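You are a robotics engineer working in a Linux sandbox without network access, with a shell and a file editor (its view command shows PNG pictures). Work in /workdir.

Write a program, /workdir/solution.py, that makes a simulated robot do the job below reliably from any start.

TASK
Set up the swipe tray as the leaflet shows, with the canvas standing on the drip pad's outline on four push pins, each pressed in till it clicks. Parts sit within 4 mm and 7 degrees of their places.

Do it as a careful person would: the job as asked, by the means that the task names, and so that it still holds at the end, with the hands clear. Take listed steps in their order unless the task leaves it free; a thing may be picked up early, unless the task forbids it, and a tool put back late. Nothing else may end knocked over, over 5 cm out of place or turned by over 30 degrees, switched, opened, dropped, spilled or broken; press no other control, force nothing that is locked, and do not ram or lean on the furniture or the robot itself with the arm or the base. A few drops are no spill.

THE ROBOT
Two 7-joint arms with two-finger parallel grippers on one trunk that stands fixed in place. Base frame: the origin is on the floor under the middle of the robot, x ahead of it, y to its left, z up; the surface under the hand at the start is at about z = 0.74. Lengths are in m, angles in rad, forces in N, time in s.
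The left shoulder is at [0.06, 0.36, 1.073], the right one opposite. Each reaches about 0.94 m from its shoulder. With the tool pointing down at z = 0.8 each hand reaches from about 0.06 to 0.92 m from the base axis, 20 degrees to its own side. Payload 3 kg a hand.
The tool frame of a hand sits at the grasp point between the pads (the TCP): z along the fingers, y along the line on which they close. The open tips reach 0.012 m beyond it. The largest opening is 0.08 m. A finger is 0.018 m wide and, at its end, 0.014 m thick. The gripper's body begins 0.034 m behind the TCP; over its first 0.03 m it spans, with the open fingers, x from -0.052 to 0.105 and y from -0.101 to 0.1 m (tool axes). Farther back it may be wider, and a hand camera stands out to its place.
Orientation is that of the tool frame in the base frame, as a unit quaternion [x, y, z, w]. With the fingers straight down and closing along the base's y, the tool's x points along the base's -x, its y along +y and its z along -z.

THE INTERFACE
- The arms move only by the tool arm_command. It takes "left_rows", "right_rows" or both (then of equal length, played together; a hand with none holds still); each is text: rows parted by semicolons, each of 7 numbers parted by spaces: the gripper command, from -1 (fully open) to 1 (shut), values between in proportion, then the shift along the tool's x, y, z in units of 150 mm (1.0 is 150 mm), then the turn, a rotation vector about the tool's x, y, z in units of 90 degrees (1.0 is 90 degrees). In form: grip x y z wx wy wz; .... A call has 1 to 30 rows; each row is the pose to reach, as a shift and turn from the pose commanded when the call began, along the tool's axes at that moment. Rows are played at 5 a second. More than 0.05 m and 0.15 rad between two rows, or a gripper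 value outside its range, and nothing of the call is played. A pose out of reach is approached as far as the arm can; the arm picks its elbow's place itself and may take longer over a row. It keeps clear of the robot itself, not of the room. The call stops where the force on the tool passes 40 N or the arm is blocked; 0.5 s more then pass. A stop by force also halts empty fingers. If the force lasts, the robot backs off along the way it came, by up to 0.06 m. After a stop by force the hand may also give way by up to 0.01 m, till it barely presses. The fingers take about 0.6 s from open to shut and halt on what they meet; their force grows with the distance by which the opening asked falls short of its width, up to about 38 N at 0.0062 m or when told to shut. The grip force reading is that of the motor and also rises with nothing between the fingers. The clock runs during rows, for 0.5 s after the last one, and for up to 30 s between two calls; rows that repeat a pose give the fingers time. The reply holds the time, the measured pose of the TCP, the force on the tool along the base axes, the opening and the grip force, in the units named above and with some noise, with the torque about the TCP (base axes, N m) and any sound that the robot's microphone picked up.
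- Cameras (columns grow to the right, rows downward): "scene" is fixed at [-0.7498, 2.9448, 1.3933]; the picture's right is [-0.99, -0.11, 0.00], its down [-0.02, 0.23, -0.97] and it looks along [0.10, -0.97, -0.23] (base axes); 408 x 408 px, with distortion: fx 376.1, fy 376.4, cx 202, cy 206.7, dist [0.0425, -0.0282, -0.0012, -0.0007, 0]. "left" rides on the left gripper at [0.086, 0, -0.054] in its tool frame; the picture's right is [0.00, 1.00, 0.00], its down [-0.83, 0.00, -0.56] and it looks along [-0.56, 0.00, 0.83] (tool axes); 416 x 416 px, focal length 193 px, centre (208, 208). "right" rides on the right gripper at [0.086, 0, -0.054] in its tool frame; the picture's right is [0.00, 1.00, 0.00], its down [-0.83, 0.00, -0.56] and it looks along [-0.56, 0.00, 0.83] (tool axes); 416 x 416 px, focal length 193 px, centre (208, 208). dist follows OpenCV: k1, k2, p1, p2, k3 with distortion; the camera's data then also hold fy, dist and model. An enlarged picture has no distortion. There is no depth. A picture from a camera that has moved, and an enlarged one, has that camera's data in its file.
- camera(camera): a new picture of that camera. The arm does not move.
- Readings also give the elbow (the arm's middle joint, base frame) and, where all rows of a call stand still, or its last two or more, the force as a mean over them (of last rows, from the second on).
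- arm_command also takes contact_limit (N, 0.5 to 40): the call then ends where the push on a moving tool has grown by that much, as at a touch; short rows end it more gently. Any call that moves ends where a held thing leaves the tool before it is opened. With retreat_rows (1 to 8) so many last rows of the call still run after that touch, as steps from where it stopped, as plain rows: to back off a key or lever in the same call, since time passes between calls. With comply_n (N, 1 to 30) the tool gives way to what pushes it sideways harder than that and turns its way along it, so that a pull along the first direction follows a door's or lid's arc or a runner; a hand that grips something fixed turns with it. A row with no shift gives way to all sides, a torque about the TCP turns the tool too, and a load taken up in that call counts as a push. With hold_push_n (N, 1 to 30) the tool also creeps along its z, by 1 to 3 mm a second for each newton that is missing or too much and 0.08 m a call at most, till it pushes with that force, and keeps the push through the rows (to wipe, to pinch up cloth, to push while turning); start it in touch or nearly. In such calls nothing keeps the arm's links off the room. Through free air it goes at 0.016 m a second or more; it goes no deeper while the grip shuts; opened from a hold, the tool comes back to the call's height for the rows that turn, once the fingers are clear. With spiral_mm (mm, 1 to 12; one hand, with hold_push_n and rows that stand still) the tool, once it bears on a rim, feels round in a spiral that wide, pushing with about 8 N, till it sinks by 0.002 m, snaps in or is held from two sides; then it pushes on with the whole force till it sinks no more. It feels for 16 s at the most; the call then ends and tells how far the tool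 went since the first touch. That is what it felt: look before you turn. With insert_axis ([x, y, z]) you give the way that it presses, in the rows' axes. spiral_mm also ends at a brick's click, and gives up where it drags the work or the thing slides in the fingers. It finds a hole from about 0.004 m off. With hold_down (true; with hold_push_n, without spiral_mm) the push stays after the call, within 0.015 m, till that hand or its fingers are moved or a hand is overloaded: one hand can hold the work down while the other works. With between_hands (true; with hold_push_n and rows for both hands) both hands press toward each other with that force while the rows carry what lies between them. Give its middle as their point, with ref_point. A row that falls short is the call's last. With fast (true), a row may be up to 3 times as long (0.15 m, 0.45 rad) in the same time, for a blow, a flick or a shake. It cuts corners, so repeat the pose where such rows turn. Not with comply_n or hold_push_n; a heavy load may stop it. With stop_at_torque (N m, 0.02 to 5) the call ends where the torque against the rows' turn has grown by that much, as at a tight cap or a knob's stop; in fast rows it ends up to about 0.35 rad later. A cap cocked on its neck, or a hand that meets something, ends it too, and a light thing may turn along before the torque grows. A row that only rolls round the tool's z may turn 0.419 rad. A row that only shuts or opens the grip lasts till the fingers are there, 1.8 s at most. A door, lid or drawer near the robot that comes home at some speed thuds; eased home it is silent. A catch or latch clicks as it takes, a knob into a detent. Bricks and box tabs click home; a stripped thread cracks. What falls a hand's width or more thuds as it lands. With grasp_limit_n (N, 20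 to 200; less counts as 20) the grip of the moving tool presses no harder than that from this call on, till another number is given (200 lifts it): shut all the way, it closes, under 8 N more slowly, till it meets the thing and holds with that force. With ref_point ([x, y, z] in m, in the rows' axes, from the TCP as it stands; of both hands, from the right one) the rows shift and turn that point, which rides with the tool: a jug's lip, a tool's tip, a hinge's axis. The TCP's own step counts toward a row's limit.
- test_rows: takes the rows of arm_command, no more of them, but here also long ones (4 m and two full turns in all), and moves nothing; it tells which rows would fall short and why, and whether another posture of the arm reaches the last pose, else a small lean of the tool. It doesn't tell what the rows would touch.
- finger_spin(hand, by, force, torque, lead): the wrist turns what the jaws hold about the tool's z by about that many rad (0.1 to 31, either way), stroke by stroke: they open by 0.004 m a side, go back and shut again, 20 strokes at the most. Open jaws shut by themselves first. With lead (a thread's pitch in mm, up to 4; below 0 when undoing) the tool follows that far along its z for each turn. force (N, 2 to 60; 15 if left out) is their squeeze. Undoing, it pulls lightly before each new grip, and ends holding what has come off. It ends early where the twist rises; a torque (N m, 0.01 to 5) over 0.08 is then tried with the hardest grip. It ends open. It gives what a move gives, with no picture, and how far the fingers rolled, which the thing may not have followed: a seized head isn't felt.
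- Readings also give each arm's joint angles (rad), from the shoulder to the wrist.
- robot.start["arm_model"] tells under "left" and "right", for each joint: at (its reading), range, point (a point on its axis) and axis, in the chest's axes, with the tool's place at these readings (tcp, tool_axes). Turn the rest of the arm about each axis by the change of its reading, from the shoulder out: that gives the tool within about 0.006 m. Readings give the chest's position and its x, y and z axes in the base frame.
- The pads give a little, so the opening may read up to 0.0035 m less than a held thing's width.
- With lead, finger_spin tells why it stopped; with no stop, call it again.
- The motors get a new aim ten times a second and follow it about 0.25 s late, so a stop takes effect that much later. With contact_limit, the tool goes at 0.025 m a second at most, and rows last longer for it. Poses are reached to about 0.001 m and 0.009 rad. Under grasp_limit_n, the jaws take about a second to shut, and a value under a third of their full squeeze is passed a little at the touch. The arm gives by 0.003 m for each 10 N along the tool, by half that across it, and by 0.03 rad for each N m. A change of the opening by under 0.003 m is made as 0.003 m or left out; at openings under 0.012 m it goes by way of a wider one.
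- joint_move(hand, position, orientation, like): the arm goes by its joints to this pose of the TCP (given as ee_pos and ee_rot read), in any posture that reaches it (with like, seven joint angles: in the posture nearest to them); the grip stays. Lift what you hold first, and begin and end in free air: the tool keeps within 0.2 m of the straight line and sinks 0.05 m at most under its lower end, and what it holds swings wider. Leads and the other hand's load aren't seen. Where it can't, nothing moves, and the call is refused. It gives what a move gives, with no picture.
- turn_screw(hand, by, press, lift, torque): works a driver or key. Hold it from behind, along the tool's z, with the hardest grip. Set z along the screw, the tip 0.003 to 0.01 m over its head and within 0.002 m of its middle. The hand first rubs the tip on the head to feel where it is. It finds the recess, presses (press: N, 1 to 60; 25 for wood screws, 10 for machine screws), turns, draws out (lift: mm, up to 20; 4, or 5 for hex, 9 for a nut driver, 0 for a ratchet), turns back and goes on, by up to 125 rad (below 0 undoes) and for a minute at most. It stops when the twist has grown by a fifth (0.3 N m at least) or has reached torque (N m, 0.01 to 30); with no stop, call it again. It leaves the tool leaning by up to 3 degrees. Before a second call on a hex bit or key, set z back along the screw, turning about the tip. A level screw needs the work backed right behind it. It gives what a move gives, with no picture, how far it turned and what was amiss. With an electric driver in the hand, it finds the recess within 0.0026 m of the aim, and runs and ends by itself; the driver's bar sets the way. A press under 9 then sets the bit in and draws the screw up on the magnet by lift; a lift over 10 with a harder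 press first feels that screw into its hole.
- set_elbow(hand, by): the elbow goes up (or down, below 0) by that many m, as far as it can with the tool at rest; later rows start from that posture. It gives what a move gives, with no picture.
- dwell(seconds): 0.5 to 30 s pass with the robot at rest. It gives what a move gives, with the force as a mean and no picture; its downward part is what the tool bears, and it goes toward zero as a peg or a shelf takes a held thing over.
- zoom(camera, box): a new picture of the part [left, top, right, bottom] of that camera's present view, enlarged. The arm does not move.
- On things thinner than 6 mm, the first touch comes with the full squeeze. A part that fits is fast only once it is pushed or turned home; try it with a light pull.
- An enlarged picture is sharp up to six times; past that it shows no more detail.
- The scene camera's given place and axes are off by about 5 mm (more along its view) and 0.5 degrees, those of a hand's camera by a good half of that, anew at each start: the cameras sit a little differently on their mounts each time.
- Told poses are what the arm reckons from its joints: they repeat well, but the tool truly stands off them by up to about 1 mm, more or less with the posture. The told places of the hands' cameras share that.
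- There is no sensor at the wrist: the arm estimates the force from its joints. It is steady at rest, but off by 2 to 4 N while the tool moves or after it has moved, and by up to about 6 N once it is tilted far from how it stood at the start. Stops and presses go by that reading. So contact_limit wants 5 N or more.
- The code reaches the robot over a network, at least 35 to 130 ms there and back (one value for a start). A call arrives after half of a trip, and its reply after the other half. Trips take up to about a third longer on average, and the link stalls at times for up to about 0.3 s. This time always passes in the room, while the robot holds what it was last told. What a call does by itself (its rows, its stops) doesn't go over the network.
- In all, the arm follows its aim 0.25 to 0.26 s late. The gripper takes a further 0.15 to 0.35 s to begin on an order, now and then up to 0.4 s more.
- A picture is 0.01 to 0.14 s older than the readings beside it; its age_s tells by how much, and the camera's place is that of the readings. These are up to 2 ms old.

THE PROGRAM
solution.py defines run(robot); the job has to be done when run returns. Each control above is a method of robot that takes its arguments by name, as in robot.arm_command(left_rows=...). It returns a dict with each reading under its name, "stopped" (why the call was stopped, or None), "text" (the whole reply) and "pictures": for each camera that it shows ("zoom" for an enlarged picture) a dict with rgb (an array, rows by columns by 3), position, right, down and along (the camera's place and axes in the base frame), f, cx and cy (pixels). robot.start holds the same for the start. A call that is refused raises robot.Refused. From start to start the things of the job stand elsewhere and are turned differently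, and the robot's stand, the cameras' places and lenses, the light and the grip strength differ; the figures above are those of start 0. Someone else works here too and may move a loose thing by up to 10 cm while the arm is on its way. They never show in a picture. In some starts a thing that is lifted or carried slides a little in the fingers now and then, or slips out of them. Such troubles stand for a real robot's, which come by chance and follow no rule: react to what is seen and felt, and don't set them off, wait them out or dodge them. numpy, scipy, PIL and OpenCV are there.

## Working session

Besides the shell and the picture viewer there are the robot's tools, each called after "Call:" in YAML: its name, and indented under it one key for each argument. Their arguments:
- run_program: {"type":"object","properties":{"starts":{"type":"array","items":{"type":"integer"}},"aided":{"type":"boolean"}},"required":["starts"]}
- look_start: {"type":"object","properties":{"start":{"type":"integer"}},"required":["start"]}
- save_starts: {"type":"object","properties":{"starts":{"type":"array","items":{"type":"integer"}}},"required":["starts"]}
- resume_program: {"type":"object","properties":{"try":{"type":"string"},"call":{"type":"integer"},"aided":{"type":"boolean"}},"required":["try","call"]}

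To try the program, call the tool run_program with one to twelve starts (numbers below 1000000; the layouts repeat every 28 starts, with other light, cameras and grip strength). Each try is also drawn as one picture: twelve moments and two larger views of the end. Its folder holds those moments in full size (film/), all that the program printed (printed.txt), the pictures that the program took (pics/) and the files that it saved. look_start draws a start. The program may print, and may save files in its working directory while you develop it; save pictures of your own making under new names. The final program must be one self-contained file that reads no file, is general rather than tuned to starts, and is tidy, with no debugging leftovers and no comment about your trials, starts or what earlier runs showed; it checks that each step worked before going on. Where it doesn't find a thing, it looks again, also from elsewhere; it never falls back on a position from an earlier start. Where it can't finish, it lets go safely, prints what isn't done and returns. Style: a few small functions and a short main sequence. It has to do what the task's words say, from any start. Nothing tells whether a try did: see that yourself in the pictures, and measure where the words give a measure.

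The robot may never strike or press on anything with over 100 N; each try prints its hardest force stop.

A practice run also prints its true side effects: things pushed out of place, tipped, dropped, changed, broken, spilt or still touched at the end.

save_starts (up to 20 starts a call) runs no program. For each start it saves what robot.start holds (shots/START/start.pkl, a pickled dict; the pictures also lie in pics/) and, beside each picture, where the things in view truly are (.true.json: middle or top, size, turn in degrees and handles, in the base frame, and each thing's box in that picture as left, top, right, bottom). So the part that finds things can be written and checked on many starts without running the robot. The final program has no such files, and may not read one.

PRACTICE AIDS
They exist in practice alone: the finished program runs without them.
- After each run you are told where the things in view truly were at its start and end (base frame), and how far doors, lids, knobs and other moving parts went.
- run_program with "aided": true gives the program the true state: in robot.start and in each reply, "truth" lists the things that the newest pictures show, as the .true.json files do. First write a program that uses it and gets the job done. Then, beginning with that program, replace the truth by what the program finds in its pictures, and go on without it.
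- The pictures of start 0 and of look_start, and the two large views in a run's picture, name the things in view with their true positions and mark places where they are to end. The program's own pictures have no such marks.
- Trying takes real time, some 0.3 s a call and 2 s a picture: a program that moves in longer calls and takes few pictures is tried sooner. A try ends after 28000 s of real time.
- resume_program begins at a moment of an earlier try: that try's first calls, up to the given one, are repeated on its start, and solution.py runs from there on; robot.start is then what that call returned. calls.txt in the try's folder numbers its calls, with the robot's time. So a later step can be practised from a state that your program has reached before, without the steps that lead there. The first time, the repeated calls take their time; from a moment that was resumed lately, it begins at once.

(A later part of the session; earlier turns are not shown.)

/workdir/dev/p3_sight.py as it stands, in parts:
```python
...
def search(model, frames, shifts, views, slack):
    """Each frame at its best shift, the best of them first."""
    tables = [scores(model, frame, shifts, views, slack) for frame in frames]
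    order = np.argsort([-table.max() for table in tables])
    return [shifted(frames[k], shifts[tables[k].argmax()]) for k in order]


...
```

```bash
cd /workdir && cat > /tmp/c.py <<'E'
import sys,re
run=sys.argv[1]; lo=int(sys.argv[2]) if len(sys.argv)>2 else 0; hi=int(sys.argv[3]) if len(sys.argv)>3 else 99999; pat=sys.argv[4] if len(sys.argv)>4 else 'TROUB|INJ|SLIP|drag |passed its'
for l in open(f'/workdir/runs/{run}/log.txt'):
    c=int(l.split()[0][1:])
    if lo<=c<=hi and re.search(pat,l) and 'TROUBLE injected' not in l and not re.search('TROUBLE.*slipped',l):
        l=l.strip().replace('| tilt ','t').replace(' dir ',' d').replace(' yaw ',' y').replace('the force on the tool ','').replace('    arm_command ','')
        l=re.sub(r'(\d)\.\d(?=[\] ,])',r'\1',l); l=re.sub(r' < (persist|put_in|install|advance):\d+','',l); l=re.sub(r':\d+','',l)
        if 'inspect' in l: l=re.sub(r'\[[-0-9., ]*\] \[[-0-9., ]*\] ERR','ERR',l); l=re.sub(r'(ERR \[[^]]*\]) \[[^]]*\]',r'\1',l)
        print(l[:int(sys.argv[5]) if len(sys.argv)>5 else 135])
E
python3 /tmp/c.py 032_start13 0 9999 'TROUB|INJ|SLIP|drag |passed its|board anew' | head -70
```

```text
c361 board anew [426 -35 751 t0 d43 y-0] 0.6458 [1, 0, -1] #73
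c374 INJECTED DROP white pot [582 -143 799 t0 d-177 y-23]
c387 board anew [427 -35 751 t0 d60 y-0] 0.6426 [0, -1, 0] #77
c437 INJECTED DROP copper pot [569 24 798 t0 d0 y14]
c450 board anew [427 -36 751 t0 d53 y-0] 0.6884 [0, 0, -0] #88
c493 TROUBLE the teal pot is not where it was inspect
c503 board anew [427 -35 751 t0 d37 y-0] 0.6686 [1, -0, 0] #98
c519 TROUBLE the teal pot is not where it was inspect
c530 board anew [427 -36 751 t0 d61 y-0] 0.705 [0, 0, -0] #103
c664 INJECTED DROP card [469 -119 842 t14 d29 y42]
c676 board anew [422 -35 757 t0 d85 y-0] 0.6096 [-1, 0, 5] #131
c691 drag card [464 -118 795 t92 d-163 y15] [443 -118 810 t180 d0 y-30] [30, -73, 0] [443 -118 808 t179 d75 y-30] [0, -0, 0]
c703 drag card [486 -156 778 t87 d4 y91] [486 -161 790 t180 d0 y-90] [-0, -30, 0] [486 -161 794 t179 d180 y-90] [0, -1, -0]
c715 drag card [487 -156 778 t87 d2 y89] [487 -156 795 t180 d0 y-90] [-0, -30, 0] [486 -157 797 t179 d18 y-90] [-0, -1, 0]
c730 drag card [487 -155 778 t87 d2 y90] [487 -155 795 t180 d0 y90] [-0, -35, 0] [487 -155 833 t179 d153 y90] [0, 0, 0]
c743 drag card [487 -155 778 t86 d2 y89] [487 -165 786 t180 d0 y90] [-0, -35, 0] [487 -165 789 t180 d0 y89] [2, -0, 1]
c752 TROUBLE the card cannot be got at drag
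c762 board anew [422 -35 757 t0 d27 y-0] 0.5595 [-2, -0, 0] #140
c777 drag card [486 -155 776 t87 d3 y90] [486 -160 788 t180 d0 y90] [-0, -35, 0] [485 -161 793 t179 d-45 y89] [1, 0, -0]
c791 drag card [487 -155 777 t87 d2 y89] [487 -165 785 t180 d0 y90] [-0, -35, 0] [487 -165 789 t179 d0 y90] [0, -0, -0]
c806 drag card [487 -155 777 t87 d2 y90] [487 -160 789 t180 d0 y90] [-0, -35, 0] [487 -161 792 t180 d0 y90] [0, -1, 1]
c820 drag card [487 -154 777 t87 d2 y89] [487 -159 789 t180 d0 y90] [-0, -35, 0] [486 -159 793 t180 d0 y90] [1, -0, 1]
c834 drag card [486 -153 776 t87 d2 y89] [486 -153 793 t180 d0 y90] [-0, -35, 0] [486 -153 798 t180 d0 y90] [0, -0, -0]
c848 drag card [487 -153 777 t87 d3 y90] [487 -153 794 t180 d0 y90] [-0, -35, 0] [487 -154 797 t179 d90 y90] [0, -1, -0]
c851 TROUBLE the card does not come to sit install
c862 board anew [422 -36 757 t0 d30 y-0] 0.5345 [-2, 0, -0] #149
c883 drag card [485 -153 777 t87 d3 y90] [485 -158 789 t180 d0 y90] [-0, -35, 0] [485 -159 793 t179 d108 y90] [1, 0, 0]
c897 drag card [486 -154 778 t87 d3 y90] [491 -159 790 t180 d0 y90] [-0, -35, 0] [491 -159 792 t179 d-108 y89] [-0, -0, 0]
c911 drag card [486 -153 777 t87 d2 y89] [491 -158 789 t180 d0 y90] [-0, -35, 0] [492 -159 792 t179 d-179 y90] [0, -3, 0]
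c925 drag card [486 -152 777 t87 d3 y90] [486 -127 812 t180 d0 y-0] [-0, -40, 0] [486 -127 808 t179 d0 y0] [0, -1, 1]
c938 drag card [486 -187 757 t86 d0 y-1] [506 -202 774 t180 d0 y-90] [-30, -73, 0] [507 -202 773 t179 d0 y-89] [-1, -1, -0]
c950 drag card [461 -256 757 t86 d-3 y-13] [466 -256 770 t180 d0 y-90] [24, -60, 0] [466 -255 770 t179 d-135 y-90] [-1, -1, 0]
c954 TROUBLE the card does not come to sit install
c966 board anew [418 -51 761 t0 d40 y-0] 0.3717 [-4, -6, 4] #159
c980 drag card [483 -298 756 t87 d-0 y5] [503 -298 774 t180 d0 y-90] [-0, -70, 0] [503 -298 773 t180 d0 y-90] [-0, -1, -1]
c993 drag card [484 -338 756 t86 d-1 y-24] [504 -338 774 t180 d0 y-60] [-23, -55, 0] [504 -338 773 t180 d-0 y-60] [-0, -0, -0]
c1006 drag card [469 -372 756 t87 d-2 y24] [489 -372 773 t180 d0 y-60] [-0, -65, 0] [489 -372 773 t179 d-30 y-59] [0, -2, -1]
c1019 drag card [468 -414 756 t86 d-2 y-24] [489 -414 774 t180 d0 y-60] [-11, -27, 0] [488 -414 773 t179 d-120 y-60] [-0, -1, -1]
c1031 ['stopped in row 2 (right hand): passed its limit ']
c1031 drag card [466 -418 757 t86 d-2 y-6] [476 -418 770 t180 d0 y-60] [-9, -23, 0] [476 -418 773 t179 d105 y-59] [-1, -1, -0]
c1043 drag card [465 -421 757 t86 d-2 y-4] [485 -421 774 t180 d0 y-60] [-5, -13, 0] [486 -421 773 t179 d-119 y-59] [0, -1, -0]
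c1047 TROUBLE the card does not come to sit install
c1063 board anew [421 -53 760 t0 d48 y-0] 0.3014 [0, -0, -1] #170
c1077 drag card [463 -428 757 t93 d176 y33] [463 -428 770 t180 d0 y-60] [-10, -10, 0] [463 -427 769 t179 d60 y-60] [-0, -2, 0]
c1091 TROUBLE the fingers missed the card pick
c1108 board anew [421 -54 759 t0 d55 y-0] 0.3132 [-1, -1, -1] #178
c1132 TROUBLE the fingers missed the card pick
c1148 TROUBLE the swipe board is not to be seen spot_board < follow_board < regroup
```

```bash
cd /workdir && python3 /tmp/c.py 032_start78 | head -30; echo; python3 /tmp/c.py 032_start38 0 9999 'TROUB|INJ|SLIP|drag |passed its|inspect sty|found sty' | head -20; echo;  python3 /tmp/c.py 032_start82 0 9999 'TROUB|INJ|SLIP|drag |passed its' 100| head -40
```

```text
c401 INJECTED DROP white pot [715 -45 799 t4 d131 y12]
c624 TROUBLE the copper pot does not come to sit install
c763 INJECTED DROP card [657 -137 814 t0 d-4 y25]
c795 drag card [689 -205 784 t90 d-62 y-152] [689 -205 831 t180 d0 y-90] [-46, -46, 0] [689 -204 830 t179 d90 y-89] [0, -1, 1]
c806 drag card [662 -222 750 t89 d-56 y166] [662 -222 763 t180 d0 y-60] [-23, -55, 0] [661 -222 765 t179 d-120 y-59] [0, -0, 1]
c818 drag card [640 -275 751 t89 d-56 y164] [640 -275 763 t180 d0 y-60] [-15, -37, 0] [641 -275 765 t179 d-3 y-60] [-0, -1, 1]
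c854 INJECTED DROP card [578 222 821 t0 d-85 y-90]
c949 TROUBLE the card has met something on its way down set_down < deliver < lay_off
c966 TROUBLE the card cannot be put down as it is held lay_off < regroup
c976 TROUBLE the card cannot be put down as it is held lay_off < regroup
c986 TROUBLE the card cannot be put down as it is held lay_off < regroup
c1002 TROUBLE the card cannot be put down as it is held lay_off < regroup
c1012 TROUBLE the card cannot be put down as it is held lay_off < regroup
c1014 ['stopped in row 1 (left hand): passed its limit a']

c50 found stylus 0 [716 -344 814 t0 d-87 y0] 0.6447
c97 TROUBLE the pin is not where it was inspect < pin_canvas
c375 SLIP white pot [680 -175 802 t0 d132 y3] [680 -175 822 t169 d-15 y-11]
c406 INJECTED DROP white pot [689 -62 801 t71 d72 y82]
c564 INJECTED DROP navy pot [523 -242 782 t0 d-32 y-8]
c621 INJECTED DROP umber pot [643 -216 784 t0 d-93 y0]
c783 TROUBLE the yellow pot does not come to sit install
c816 INJECTED DROP card [586 -225 802 t5 d162 y161]
c868 inspect stylus [714 -343 815 t1 d150 y0] 0.598 ERR [0, -0, 1] tilt 2/1.8/0 #165
c877 INJECTED DROP stylus [566 -184 853 t0 d152 y-11]
c932 TROUBLE the stylus is not to be found find
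c984 TROUBLE the stylus is not to be found find
c1036 TROUBLE the stylus is not to be found find
c1088 TROUBLE the stylus is not to be found find
c1140 TROUBLE the stylus is not to be found find
c1192 TROUBLE the stylus is not to be found find
c1244 TROUBLE the stylus is not to be found find

c96 TROUBLE the pin is not where it was inspect < pin_canvas
c422 INJECTED DROP white pot [620 114 799 t0 d-17 y-74]
c484 INJECTED DROP teal pot [688 -175 794 t31 d-24 y34]
c620 INJECTED DROP card [511 -124 844 t1 d22 y50]
c677 INJECTED DROP stylus [517 -237 849 t0 d-84 y23]
c704 ['stopped in row 2 (right hand): passed its limit ']
c832 SLIP white pot [619 114 807 t0 d39 y-0] [619 114 826 t179 d-78 y135]
c855 TROUBLE the white pot is not where it was inspect
c881 TROUBLE the white pot is not where it was inspect
c936 TROUBLE the white pot is not where it was inspect
c1094 TROUBLE the white pot does not come to sit install
c1229 SLIP white pot [619 115 805 t0 d118 y0] [619 115 826 t179 d-15 y59]
c1445 TROUBLE the white pot does not come to sit install
c1586 SLIP white pot [621 113 797 t0 d120 y1] [621 113 816 t179 d-50 y106]
c1656 SLIP white pot [621 114 797 t0 d141 y0] [621 115 822 t179 d-31 y89]
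c1704 INJECTED DROP white pot [622 115 797 t0 d152 y14]
c1909 INJECTED DROP card [479 122 823 t0 d144 y-89]
c1967 INJECTED DROP stylus [472 -192 880 t0 d-51 y-0]
c2095 TROUBLE the card has met something on its way down set_down < deliver < lay_off
c2106 TROUBLE the card cannot be put down as it is held lay_off < regroup
c2116 TROUBLE the card cannot be put down as it is held lay_off < regroup
c2126 TROUBLE the card cannot be put down as it is held lay_off < regroup
c2136 TROUBLE the card cannot be put down as it is held lay_off < regroup
c2146 TROUBLE the card cannot be put down as it is held lay_off < regroup
c2156 TROUBLE the card cannot be put down as it is held lay_off < regroup
c2166 TROUBLE the card cannot be put down as it is held lay_off < regroup
```

```bash
cd /workdir && for r in 032_start78 032_start38 032_start82 032_start79 032_start80; do echo $r $(python3 /tmp/c.py $r 0 9999 'board anew' | sed -E 's/board anew //; s/ t0 d[-0-9]* y[-0-9]*//; s/(0\.[0-9][0-9])[0-9]* .*#/\1 #/' | tr '\n' ';'); done; python3 /tmp/c.py 032_start78 480 625 'inspect' 110; python3 /tmp/c.py 032_start82 780 1000 'inspect' 110
```

```text
032_start78 c388 [577 64 750] 0.62 #82;c414 [577 64 750] 0.64 #86;c634 [577 64 750] 0.66 #131;c775 [578 64 748] 0.79 #159;c865 [579 64 749] 0.78 #172;c960 [578 65 749] 0.78 #187;c976 [578 65 749] 0.77 #190;c986 [579 65 748] 0.77 #192;c996 [578 65 749] 0.77 #194;c1012 [578 65 749] 0.77 #197;
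032_start38 c107 [527 16 752] 0.68 #22;c362 [527 16 752] 0.62 #71;c388 [527 16 752] 0.63 #75;c419 [527 16 752] 0.63 #80;c467 [527 16 751] 0.62 #89;c577 [529 16 750] 0.67 #110;c634 [529 16 750] 0.70 #120;c794 [525 16 754] 0.55 #152;c829 [526 16 754] 0.57 #158;c889 [525 16 754] 0.54 #168;c941 [527 16 752] 0.59 #177;c993 [525 16 754] 0.54 #186;c1045 [525 16 754] 0.53 #195;c1097 [525 16 754] 0.53 #204;c1149 [525 16 754] 0.54 #213;c1201 [527 16 752] 0.60 #222;
032_start82 c105 [477 -35 751] 0.70 #22;c409 [477 -35 751] 0.67 #83;c435 [477 -35 751] 0.65 #87;c497 [477 -35 751] 0.68 #98;c632 [478 -35 749] 0.76 #124;c689 [479 -35 749] 0.80 #134;c737 [472 -35 757] 0.57 #144;c844 [478 -35 750] 0.70 #164;c864 [478 -35 749] 0.79 #168;c890 [478 -35 749] 0.76 #173;c945 [478 -35 749] 0.79 #184;c1104 [472 -35 756] 0.57 #217;c1241 [478 -35 750] 0.66 #243;c1330 [478 -35 749] 0.79 #263;c1455 [478 -35 749] 0.78 #289;c1598 [478 -35 749] 0.73 #317;c1668 [479 -35 749] 0.73 #330;c1716 [478 -35 750] 0.69 #338;c1920 [472 -35 756] 0.56 #380;c1979 [478 -36 750] 0.82 #390;c2001 [478 -36 750] 0.80 #396;c2106 [478 -36 750] 0.77 #416;c2116 [478 -36 749] 0.79 #418;c2126 [478 -36 749] 0.79 #420;c2136 [478 -36 749] 0.79 #422;c2146 [478 -36 749] 0.81 #424;c2156 [478 -36 749] 0.79 #426;c2166 [478 -36 749] 0.80 #428;
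032_start79 c400 [377 65 752] 0.67 #83;c426 [377 65 752] 0.66 #87;c514 [377 65 751] 0.72 #103;c596 [377 65 751] 0.72 #118;c675 [378 65 751] 0.76 #133;c733 [378 65 750] 0.76 #143;c776 [377 65 751] 0.77 #153;
032_start80 c402 [527 -85 751] 0.68 #84;c428 [526 -85 751] 0.61 #88;c592 [528 -85 749] 0.73 #119;c723 [529 -85 749] 0.78 #146;c854 [529 -85 749] 0.76 #173;c917 [528 -85 749] 0.68 #183;c1048 [529 -85 749] 0.75 #210;c1179 [529 -86 749] 0.76 #237;c1325 [526 -86 752] 0.61 #265;c1359 [527 -86 751] 0.68 #271;c1407 [527 -86 752] 0.67 #280;c1444 [526 -86 751] 0.67 #286;c1486 [526 -86 751] 0.58 #296;
c488 inspect white pot [721 214 775 t0 d115 y-4] 0.6282 ERR [-0, -0, 0] tilt 0/0.4/0 #101
c507 inspect white pot [720 215 775 t0 d118 y-11] 0.6094 ERR [-0, -0, 0] tilt 0/0.6/0 #105
c512 inspect copper pot [588 -185 770 t0 d17 y15] 0.7688 ERR [-0, 0, -0] tilt 0/0.1/0 #106
c533 inspect copper pot [721 154 775 t0 d16 y1] 0.7021 ERR [0, 0, 0] tilt 0/0.1/0 #110
c552 inspect copper pot [720 154 775 t0 d56 y-122] 0.6982 ERR [0, -0, 0] tilt 0/0.3/0 #114
c571 inspect copper pot [721 154 775 t0 d-3 y-164] 0.7061 ERR [-0, -0, 0] tilt 0/0.2/0 #118
c590 inspect copper pot [721 154 775 t0 d78 y-124] 0.7119 ERR [-0, -0, 0] tilt 0/0.6/0 #122
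c609 inspect copper pot [720 155 775 t0 d75 y3] 0.6935 ERR [-0, -1, 0] tilt 0/0.5/0 #126
c784 inspect white pot [619 115 775 t0 d-146 y-4] 0.6735 ERR [0, 0, 0] tilt 0/0.0/0 #153
c804 inspect white pot [619 114 775 t0 d67 y38] 0.6537 ERR [0, 0, 0] tilt 0/0.1/0 #157
c824 inspect white pot [619 114 775 t0 d98 y-0] 0.6763 ERR [0, 0, 0] tilt 0/0.1/0 #161
c855 inspect white pot [621 115 773 t3 d-144 y8] 0.4343 ERR [2, 0, -1] tilt 0/3.3/0 #166
c855 TROUBLE the white pot is not where it was inspect
c881 inspect white pot [619 118 799 t152 d-76 y29] 0.4315 ERR [0, 3, 24] tilt 0/152.0/153 #171
c881 TROUBLE the white pot is not where it was inspect
c913 inspect white pot [619 114 775 t0 d167 y-17] 0.6669 ERR [0, -0, -0] tilt 0/0.4/0 #177
c917 inspect white pot [619 115 775 t0 d145 y-31] 0.6718 ERR [0, 0, 0] tilt 0/0.3/0 #178
c936 inspect white pot [621 114 771 t0 d160 y-0] 0.4123 ERR [0, 0, -3] tilt 0/0.5/0 #182
c936 TROUBLE the white pot is not where it was inspect
c968 inspect white pot [622 115 808 t171 d-114 y155] 0.4037 ERR [1, 1, 33] tilt 0/171.4/152 #188
c972 inspect white pot [407 59 774 t82 d179 y-179] 0.3848 ERR [-213, -54, -0] tilt 0/82.1/80 #189
c976 inspect white pot [396 -137 744 t60 d179 y85] 0.4406 ERR [-224, -251, -31] tilt 0/60.4/80 #190
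c980 inspect white pot [620 114 775 t0 d-164 y56] 0.6936 ERR [-0, 0, 0] tilt 0/0.2/0 #191
c984 inspect white pot [620 114 775 t0 d161 y92] 0.7125 ERR [-0, 0, 0] tilt 0/0.4/0 #192
```

```bash
cd /workdir && wc -l dev/p*.py && cat dev/p1_core.py dev/p2_shapes.py dev/p3_sight.py
```

```text
  101 dev/p1_core.py
  124 dev/p2_shapes.py
  296 dev/p3_sight.py
  251 dev/p4_arm.py
   56 dev/p4b_ground.py
  190 dev/p5_things.py
  300 dev/p6_scene.py
  428 dev/p7_handle.py
  251 dev/p8_steps.py
   42 dev/p9_main.py
 2039 total
"""Set up the swipe tray: pins into the canvas, canvas onto the pad, pots, card and stylus."""
import contextlib
import functools
import itertools
import math

import cv2
import numpy as np
from scipy import ndimage, optimize, spatial
from scipy.spatial.transform import Rotation

X, Y, Z = np.eye(3)
DOWN = np.diag([-1.0, 1.0, -1.0])


# ---------------------------------------------------------------- geometry

class Trouble(Exception):
    """A step went otherwise than planned."""


class OutOfReach(Trouble):
    """An arm cannot get to where it was sent."""


def unit(v):
    v = np.asarray(v, float)
    return v / np.maximum(np.linalg.norm(v, axis=-1, keepdims=True), 1e-12)


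def turn(axis, degrees):
    return Rotation.from_rotvec(unit(axis) * np.radians(degrees)).as_matrix()


def angle(a, b):
    return np.degrees(np.arccos(np.clip(unit(a) @ unit(b), -1, 1)))


def pose(position=(0, 0, 0), axes=np.eye(3)):
    matrix = np.eye(4)
    matrix[:3, :3], matrix[:3, 3] = axes, position
    return matrix


def twist(values):
    """The pose given by a shift and a rotation vector."""
    return pose(values[:3], Rotation.from_rotvec(values[3:6]).as_matrix())


def untwist(frame):
    return np.r_[frame[:3, 3], Rotation.from_matrix(frame[:3, :3]).as_rotvec()]


def inverse(frame):
    return pose(-frame[:3, :3].T @ frame[:3, 3], frame[:3, :3].T)


def apply(frame, points):
    return np.asarray(points, float) @ frame[:3, :3].T + frame[:3, 3]


def shifted(frame, shift):
    return pose(frame[:3, 3] + shift, frame[:3, :3])


def heading(frame):
    return np.degrees(np.arctan2(frame[1, 0], frame[0, 0]))


def apart(first, second, metres, degrees):
    """Whether two frames differ by more than that."""
    off = untwist(inverse(first) @ second)
    return np.linalg.norm(off[:3]) > metres or np.degrees(np.linalg.norm(off[3:])) > degrees


def midway(first, second):
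    return first @ twist(untwist(inverse(first) @ second) / 2)


def between(start, end, step=0.04, degrees=7.5):
    """Poses along the straight way from start (left out) to end."""
    way = untwist(inverse(start) @ end)
    count = max(np.linalg.norm(way[:3]) / step, np.degrees(np.linalg.norm(way[3:])) / degrees, 1)
    return [start @ twist(way * part) for part in np.linspace(0, 1, int(np.ceil(count)) + 1)[1:]]


def mm(*values):
    return np.array(values, float) / 1000


def aligning(source, target):
    """The least rotation that takes one direction to another."""
    return Rotation.align_vectors([target], [source])[0].as_matrix()


def grid(*ranges):
    return np.stack(np.meshgrid(*ranges, indexing="ij"), -1).reshape(-1, len(ranges))


def spaced(low, high, step):
    return np.linspace(low, high, int(np.ceil((high - low) / step - 1e-6)) + 1)


# ---------------------------------------------------------------- shapes (given in mm)

class Block:
    """A box, by its extent along x, y and z."""

    def __init__(self, *spans):
        self.low, self.high = mm(*spans).T

    def holds(self, points):
        return np.all((points > self.low) & (points < self.high), -1)

    def surface(self, step):
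        sides = [spaced(low, high, step) for low, high in zip(self.low, self.high)]
        return np.concatenate([grid(*sides[:k], sides[k][[0, -1]], *sides[k + 1:]) for k in range(3)])

    def curves(self, eye):
        ends = list(zip(self.low, self.high))
        lines = [grid(*ends[:k], spaced(*ends[k], 0.004)[1:-1], *ends[k + 1:]) for k in range(3)]
        return np.concatenate(lines), np.repeat(np.eye(3), [len(line) for line in lines], 0)


class Ridge(Block):
    """A box that narrows along x to a ridge at x = 0."""

    def surface(self, step):
        points = super().surface(step)
        points[:, 0] *= 1 - points[:, 2] / self.high[2]
        return points


class Rounded(Block):
    """A box swollen by a radius, which rounds its edges."""

    def __init__(self, *spans, radius):
        super().__init__(*spans)
        self.radius = radius / 1000

    def holds(self, points, slack=0):
        return np.linalg.norm(points - np.clip(points, self.low, self.high), axis=-1) < self.radius - slack

    def surface(self, step):
        points = super().surface(step)
        return points + self.radius * unit((points >= self.high) * 1.0 - (points <= self.low))

    def curves(self, eye):
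        points, tangents = super().curves(eye)
        out = self.radius * unit(np.cross(tangents, points - eye))
        points, tangents = joined((points + out, tangents), (points - out, tangents))
        outside = ~self.holds(points, 1e-6)
        return points[outside], tangents[outside]


class Lathe:
    """A solid of revolution about z, by heights and radii."""

    def __init__(self, *profile, at=(0, 0)):
        self.heights, self.radii = mm(*profile).T
        self.at = mm(*at, 0)

    def holds(self, points):
        points = points - self.at
        return np.hypot(points[..., 0], points[..., 1]) < np.interp(points[..., 2], self.heights, self.radii, -1, -1)

    def surface(self, step):
        corners = np.c_[np.r_[0, self.radii, 0], np.r_[self.heights[0], self.heights, self.heights[-1]]]
        profile = np.concatenate([a + np.outer(spaced(0, 1, step / (np.linalg.norm(b - a) + 1e-9)), b - a)
                                  for a, b in zip(corners, corners[1:])])
        return self.at + np.concatenate([ring(r, h, int(6.3 * r / step) + 3)[0] for r, h in profile])

    def curves(self, eye):
        """The rims, and the lines along which the flanks turn away from the eye."""
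        eye = eye - self.at
        found = [ring(r, h, int(2600 * r)) for r, h in zip(self.radii, self.heights)]
        for h, rise, r, flare in zip(self.heights, np.diff(self.heights), self.radii, np.diff(self.radii)):
            cosine = (r + flare / rise * (eye[2] - h)) / np.hypot(eye[0], eye[1])
            parts = spaced(0, 1, 0.002 / np.hypot(rise, flare))[1:-1, None]
            for sign in (-1, 1) if abs(cosine) < 1 else ():
                bearing = np.arctan2(eye[1], eye[0]) + sign * np.arccos(cosine)
                out = np.array([np.cos(bearing), np.sin(bearing), 0])
                line = flare * out + rise * Z
                found.append((r * out + h * Z + parts * line, unit(line) + 0 * parts))
        points, tangents = map(np.concatenate, zip(*found))
        return points + self.at, tangents


def ring(radius, height, count, at=(0, 0)):
    """Points on a level circle with their tangents, clockwise from above."""
    bearing = np.linspace(0, 2 * np.pi, count, endpoint=False)
    out = np.c_[np.cos(bearing), np.sin(bearing), 0 * bearing]
    return radius * out + [*at, height], np.cross(out, Z)


def polygon(corners, step=0.008):
    """Points along a closed line with their tangents."""
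    corners = np.asarray(corners, float)
    sides = [(a + np.outer(spaced(0, 1, step / np.linalg.norm(b - a))[1:-1], b - a), unit(b - a))
             for a, b in zip(corners, np.roll(corners, -1, 0))]
    return np.concatenate([p for p, _ in sides]), np.concatenate([t + 0 * p for p, t in sides])


def rectangle(xs, ys, height, step=0.008):
    return polygon(mm(*[(xs[i], ys[j], height) for i, j in ((0, 0), (0, 1), (1, 1), (1, 0))]), step)


def joined(*curves):
    return tuple(map(np.concatenate, zip(*curves)))


def skin_of(solids, step):
    return np.concatenate([solid.surface(step) for solid in solids])


def hand_blocks(opening):
    """The gripper in its tool frame: the fingers first, then the body with its cameras."""
    fingers = []
    for inner, outer, wide, zs in ((0, 15, 9, (-8, 11.3)), (5, 21, 10, (-17, -8)), (10, 26.5, 11, (-37, -17))):
        inner, outer = inner + 500 * opening + 0.01, outer + 500 * opening
        fingers += [Block((-wide, wide), ys, zs) for ys in ((inner, outer), (-outer, -inner))]
    body = [Block((-21, 21), (-104, 104), (-115, -36)), Block((-52, -28), (-17, 17), (-86, -48)),
            Block((20, 80), (-6, 6), (-102, -70)), Block((76, 99), (-14, 14), (-86, -52)),
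            Block((99, 111), (-14, 14), (-82, -63)), Lathe((-265, 50), (-110, 46))]
    return fingers, body


# ---------------------------------------------------------------- pictures

class View:
    """A picture with its camera, and a mask of what the hand leaves free."""

    def __init__(self, picture, mount, balance=1):
        self.rgb = np.asarray(picture["rgb"] * balance, np.float32)
        axes = np.column_stack([picture[name] for name in ("right", "down", "along")])
        self.told = pose(picture["position"], Rotation.from_matrix(axes).as_matrix())
        self.frame = self.told @ mount
        self.focal = picture["f"]
        self.centre = np.array([picture["cx"], picture["cy"]]) - 0.5
        self.free = np.ones(self.rgb.shape[:2], np.uint8)
        self.blurred, self.trust, self.screen = {}, 10, None

    @property
    def eye(self):
        return self.frame[:3, 3]

    def pixels(self, points):
        local = (np.asarray(points) - self.eye) @ self.frame[:3, :3]
        return self.centre + self.focal * local[..., :2] / np.maximum(local[..., 2:], 0.002)

    def screened(self, points):
        """Which points lie behind the things on the view's map, if it has one."""
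        if not self.screen:
            return np.zeros(len(points), bool)
        rays = points[:, None] + mm(*range(0, 60, 3))[:, None] * unit(self.eye - points)[:, None]
        return np.any(self.screen.height(rays) > np.maximum(rays[..., 2], self.screen.table + 0.014) + 0.002, 1)

    def hide(self, points):
        """Mask the convex outline of these points."""
        cv2.fillConvexPoly(self.free, cv2.convexHull(np.round(self.pixels(points)).astype(np.int32)), 0)
        self.blurred = {}

    def hide_hand(self, tool, opening):
        fingers, body = hand_blocks(opening)
        for block in fingers + body[:1]:
            self.hide(apply(tool, block.surface(1)))

    def colours(self, points, blur=0):
        """The colours seen at points in the room; NaN where they are hidden or outside."""
        blur = round(2 * blur) / 2
        if blur not in self.blurred:
            image = cv2.GaussianBlur(self.rgb, (0, 0), blur) if blur else self.rgb
            self.blurred[blur] = np.where(self.free[..., None], image, np.float32(np.nan))
        flat = self.pixels(points).reshape(-1, 2).astype(np.float32)
        padded = np.resize(flat, (len(flat) // 2048 + 1, 2048, 2))
        found = cv2.remap(self.blurred[blur], padded, None, cv2.INTER_LINEAR, borderValue=(np.nan,) * 4)
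        return found.reshape(-1, 3)[:len(flat)].reshape(np.shape(points))


def share(first, second, floor=25):
    return (first - second) / (first + second + floor)


def green(rgb):
    r, g, b = np.moveaxis(rgb, -1, 0)
    return np.clip(5 * np.minimum(share(g, r) - 0.03, 1.5 * share(g, b)), 0, 1)


def red(rgb):
    r, g, b = np.moveaxis(rgb, -1, 0)
    return np.clip(6 * (share(r, g) - 0.2), 0, 1) * np.clip(3 - 8 * share(g, b), 0, 1)


def purple(rgb):
    r, g, b = np.moveaxis(rgb, -1, 0)
    return np.clip(10 * np.minimum(share(b, g), 2 * share(r, g)), 0, 1)


def painted(paint):
    """A feature: how much a colour is like this glossy paint, in light or in shade, or under some glare."""
    def likeness(rgb, colour):
        shade = np.clip(rgb @ colour / (colour @ colour), 0.65, 1.35)[..., None] * colour
        spread = 0.03 + np.std(colour) / np.mean(colour) / 3
        return np.exp(-np.sum((rgb - shade) ** 2, -1) / np.sum(shade ** 2, -1) / spread ** 2)

    glaring = np.hypot(paint, 45)
    return lambda rgb: np.maximum(likeness(rgb, paint), 0.8 * likeness(rgb, glaring))


def wooden(rgb):
    return 6 * share(rgb[..., 0], rgb[..., 2])


def bluish(rgb):
    return -wooden(rgb)


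def bright(rgb):
    return np.log(rgb.mean(-1) + 10)


def dark(rgb):
    return -bright(rgb)


def edge_of(feature):
    """A cue: the feature is stronger inside an edge than outside."""
    return lambda inner, middle, outer: feature(inner) - feature(outer)


def line_of(feature):
    """A cue: the feature is stronger on a line than on both its sides."""
    return lambda inner, middle, outer: feature(middle) - np.maximum(feature(inner), feature(outer))


def any_edge(inner, middle, outer):
    return 4 * np.linalg.norm(share(inner, outer), axis=-1)


class Model:
    """What a thing looks like: solids whose outline shows by a cue, and marks that show by their own.

    A hollow thing gives the solids that it truly consists of as its walls."""

    def __init__(self, solids, cue=None, marks=(), walls=None):
        self.solids, self.cue, self.marks = solids, cue, marks
        self.skin, self.shell = skin_of(walls or solids, 0.002), skin_of(solids, 0.005)
        self.hull = self.shell[spatial.ConvexHull(self.shell).vertices]
        self.radius = np.linalg.norm(self.hull, axis=1).max()

    def outline(self, eye):
        """The points of the silhouette with their outward normals, and those of the creases within it."""
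        points, tangents = joined(*[solid.curves(eye) for solid in self.solids])
        rays = unit(points - eye)
        normals = unit(np.cross(tangents, rays))
        depths = 2 * self.radius * np.linspace(-1, 1, 41) ** 3
        along = points[:, None] + depths[:, None] * rays[:, None]
        outer, inner = (np.any([solid.holds(along + side * normals[:, None]) for solid in self.solids], 0)
                        for side in (0.0003, -0.0003))
        border = outer.any(1) != inner.any(1)
        crease = ~border & ~(outer & inner)[:, depths < -0.0005].any(1)
        normals = np.where(inner.any(1)[:, None], normals, -normals)
        return (points[border], normals[border]), (points[crease], normals[crease])

    def edges(self, frame, view, fine=False):
        """For each cue the points to look at, their normals across the line of sight, and its width."""
        eye = apply(inverse(frame), view.eye)
        found = []
        if self.cue:
            border, creases = self.outline(eye)
            found = [(*joined(border, creases), any_edge, 0) if fine else (*border, self.cue, 0)]
        for (points, tangents), cue, width in self.marks if eye[2] > 0 or not self.cue else ():
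            found.append((points, unit(np.cross(tangents, points - eye)), cue, width))
        return [(apply(frame, points), normals @ frame[:3, :3].T, cue, width)
                for points, normals, cue, width in found if len(points)]


def trace(view, points, normals, cue, width, reach):
    """How far along each normal the cue is strongest, and how strong it is there (NaN where hidden)."""
    pixel = np.linalg.norm(points.mean(0) - view.eye) / view.focal
    step = max(reach / 16, pixel / 4)
    gap = int(np.ceil(max(width, 1.3 * pixel, reach / 8) / step))
    count = max(int(reach / step), 3)
    offsets = step * np.arange(-count - gap, count + gap + 1)
    colours = view.colours(points[:, None] + offsets[:, None] * normals[:, None])
    colours = ndimage.convolve1d(colours, np.ones(gap | 1) / (gap | 1), axis=1, mode="nearest")
    response = cue(colours[:, :-2 * gap], colours[:, gap:-gap], colours[:, 2 * gap:])
    hidden = np.isnan(response[:, count - 1:count + 2]).any(1)
    response, offsets = np.nan_to_num(response), offsets[gap:-gap]
    best = (response / (response.max(1, keepdims=True) + 0.3) * (1 - 0.4 * (offsets / reach) ** 2)).argmax(1)
    strength = response[np.arange(len(best)), best]
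    near = np.abs(np.arange(len(offsets)) - best[:, None]) <= gap
    weights = near * np.maximum(response - 0.6 * strength[:, None], 0) + 1e-9
    return weights @ offsets / weights.sum(1), np.where(hidden, np.nan, strength)


def observe(model, frame, view, reach):
    """The model's edges in a view: points, normals, how far off they show and how clearly.

    Every fourth point behind a known thing stays in as unseen, or a model would gain by hiding."""
    found = []
    for points, normals, cue, width in model.edges(frame, view, fine=reach < 0.0012):
        offsets, strength = trace(view, points, normals, cue, width, reach)
        screened = view.screened(points)
        seen = ~np.isnan(strength) & (~screened | (np.arange(len(points)) % 4 == 0))
        weights = np.clip(5 * strength - 0.25, 0, 1) * ~screened
        found.append((points[seen], normals[seen], offsets[seen], weights[seen]))
    return joined(*found)


def levers(points, normals, frame):
    """How far points move along their normals for a small shift and turn of a frame that carries them."""
    return np.c_[normals, np.cross(points - frame[:3, 3], normals)]


def nudged(frame, change):
    return pose(frame[:3, 3] + change[:3], twist(change)[:3, :3] @ frame[:3, :3])


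def robust_solve(rows, offsets, weights, scale, stiffness):
    change = np.zeros(rows.shape[1])
    for spread in scale * np.array([2, 1, 0.7, 0.5, 0.4]):
        trust = weights / (1 + ((offsets - rows @ change) / spread) ** 2) ** 2
        change = np.linalg.solve(rows.T @ (rows * trust[:, None]) + np.diag(stiffness), rows.T @ (trust * offsets))
    return change


FREE = np.array([1, 1, 1, 1e-4, 1e-4, 1e-4]) * 0.02
LEVEL = FREE + [0, 0, 0, 1e6, 1e6, 0]
FLAT = LEVEL + [0, 0, 1e6, 0, 0, 0]
STIFF = np.repeat([8, 0.006], 3)
COARSE, FINE = (4, 3, 2, 1.5), (1.1, 1, 0.7)


def fit(model, frame, views, reaches, stiffness=FREE):
    """Move a model onto its edges in the views; gives its frame and the share of its edges that agree.

    Each view may slip a little against the others, as the arm's told poses do."""
    slips, trusts = np.zeros((len(views), 3)), np.repeat([view.trust for view in views], 3)
    for reach in mm(*reaches):
        found = []
        for own, slip, view in zip(np.eye(len(views)), slips, views):
            points, normals, offsets, weights = observe(model, shifted(frame, slip), view, reach)
            found.append((np.c_[levers(points, normals, frame), np.kron(own, normals)], offsets, weights))
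        rows, offsets, weights = joined(*found)
        change = robust_solve(rows, offsets, weights, reach / 2, np.r_[stiffness, trusts])
        frame, slips = nudged(frame, change), slips + change[6:].reshape(-1, 3)
    agree = weights * np.exp(-((offsets - rows @ change) / (0.4 * reach)) ** 2)
    return frame, agree.sum() / max(len(agree), 30)


def slide(model, frame, view, reaches):
    """A flat fit in one far view, rated by a free one, which allows for the camera's own error."""
    frame = fit(model, frame, [view], reaches, FLAT)[0]
    return frame, fit(model, frame, [view], (reaches[-1], 0.85 * reaches[-1]))[1]


def refit(model, frame, view, reaches):
    """A flat fit in one view, with the agreement in the direction where the edges agree least."""
    frame, agreement = fit(model, frame, [view], reaches, FLAT + STIFF / 4)
    _, normals, offsets, weights = observe(model, frame, view, 0.002)
    facing = (normals @ ring(1, 0, 24)[0].T) ** 2
    return frame, min(agreement, *((weights * (np.abs(offsets) < 0.001)) @ facing + 4) / (facing.sum(0) + 4))


def scores(model, frame, shifts, views, slack):
    """How well the model's edges show within slack of their places, for each shift of its frame."""
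    total, count = 0, 1e-9
    for view in views:
        pixel = np.linalg.norm(frame[:3, 3] - view.eye) / view.focal
        for points, normals, cue, width in model.edges(frame, view, fine=slack < 0.0012):
            pick = slice(None, None, int(len(points) * slack / 0.12) + 1)
            spots, across = points[pick] + shifts[:, None], max(width, slack, pixel) * normals[pick]
            response = cue(*view.colours(np.array([spots - across, spots, spots + across]), 0.4 * slack / pixel))
            total = total + np.nansum(np.sqrt(np.clip(response, 0, 1)), 1)
            count = count + np.sum(np.where(np.isnan(response), 0.3, 1), 1)
    return total / count + np.zeros(len(shifts))


def search(model, frames, shifts, views, slack):
    """Each frame at its best shift, the best of them first."""
    tables = [scores(model, frame, shifts, views, slack) for frame in frames]
    order = np.argsort([-table.max() for table in tables])
    return [shifted(frames[k], shifts[tables[k].argmax()]) for k in order]


def cube(step, count, depth=None):
    """Shifts on a lattice of step mm, count steps to each side."""
    depth = count if depth is None else depth
    return grid(*[np.arange(-n, n + 1) * step / 1000 for n in (count, count, depth)])


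def turned(frame, yaws):
    return [pose(frame[:3, 3], turn(Z, yaw) @ frame[:3, :3]) for yaw in yaws]


def best_of(fits):
    return max(fits, key=lambda found: found[1])


def polish(model, frame, views, stiffness=FREE):
    """A fine fit that also tries the near neighbours of a frame, since edges that lie close are easily mistaken."""
    best = fit(model, frame, views, FINE, stiffness)
    loose = np.diag(stiffness < 1)[3:][stiffness[3:] < 1] * 0.002 / model.radius
    shifts = cube(1.2, 3, 3 * (stiffness[2] < 1))
    for _ in range(3):
        frames = [nudged(best[0], change) for change in (np.zeros(6), *loose, *-loose)]
        starts = search(model, frames, shifts, views, 0.001)[:3]
        rival = best_of(fit(model, start, views, FINE, stiffness) for start in starts)
        if rival[1] < best[1] + 0.01:
            break
        best = rival
    return best


def locate(model, frames, shifts, views, stiffness=FREE):
    """The best fit from these frames and shifts, and its agreement. The first frame and level shifts get their chance."""
    starts = [frames[0], *search(model, frames, shifts[shifts[:, 2] == 0], views, 0.003)[:4],
              *search(model, frames, shifts, views, 0.003)[:5]]
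    fits = sorted((fit(model, start, views, COARSE + FINE, stiffness) for start in starts), key=lambda found: -found[1])
    return best_of(polish(model, frame, views, stiffness) for frame, _ in fits[:2])
```

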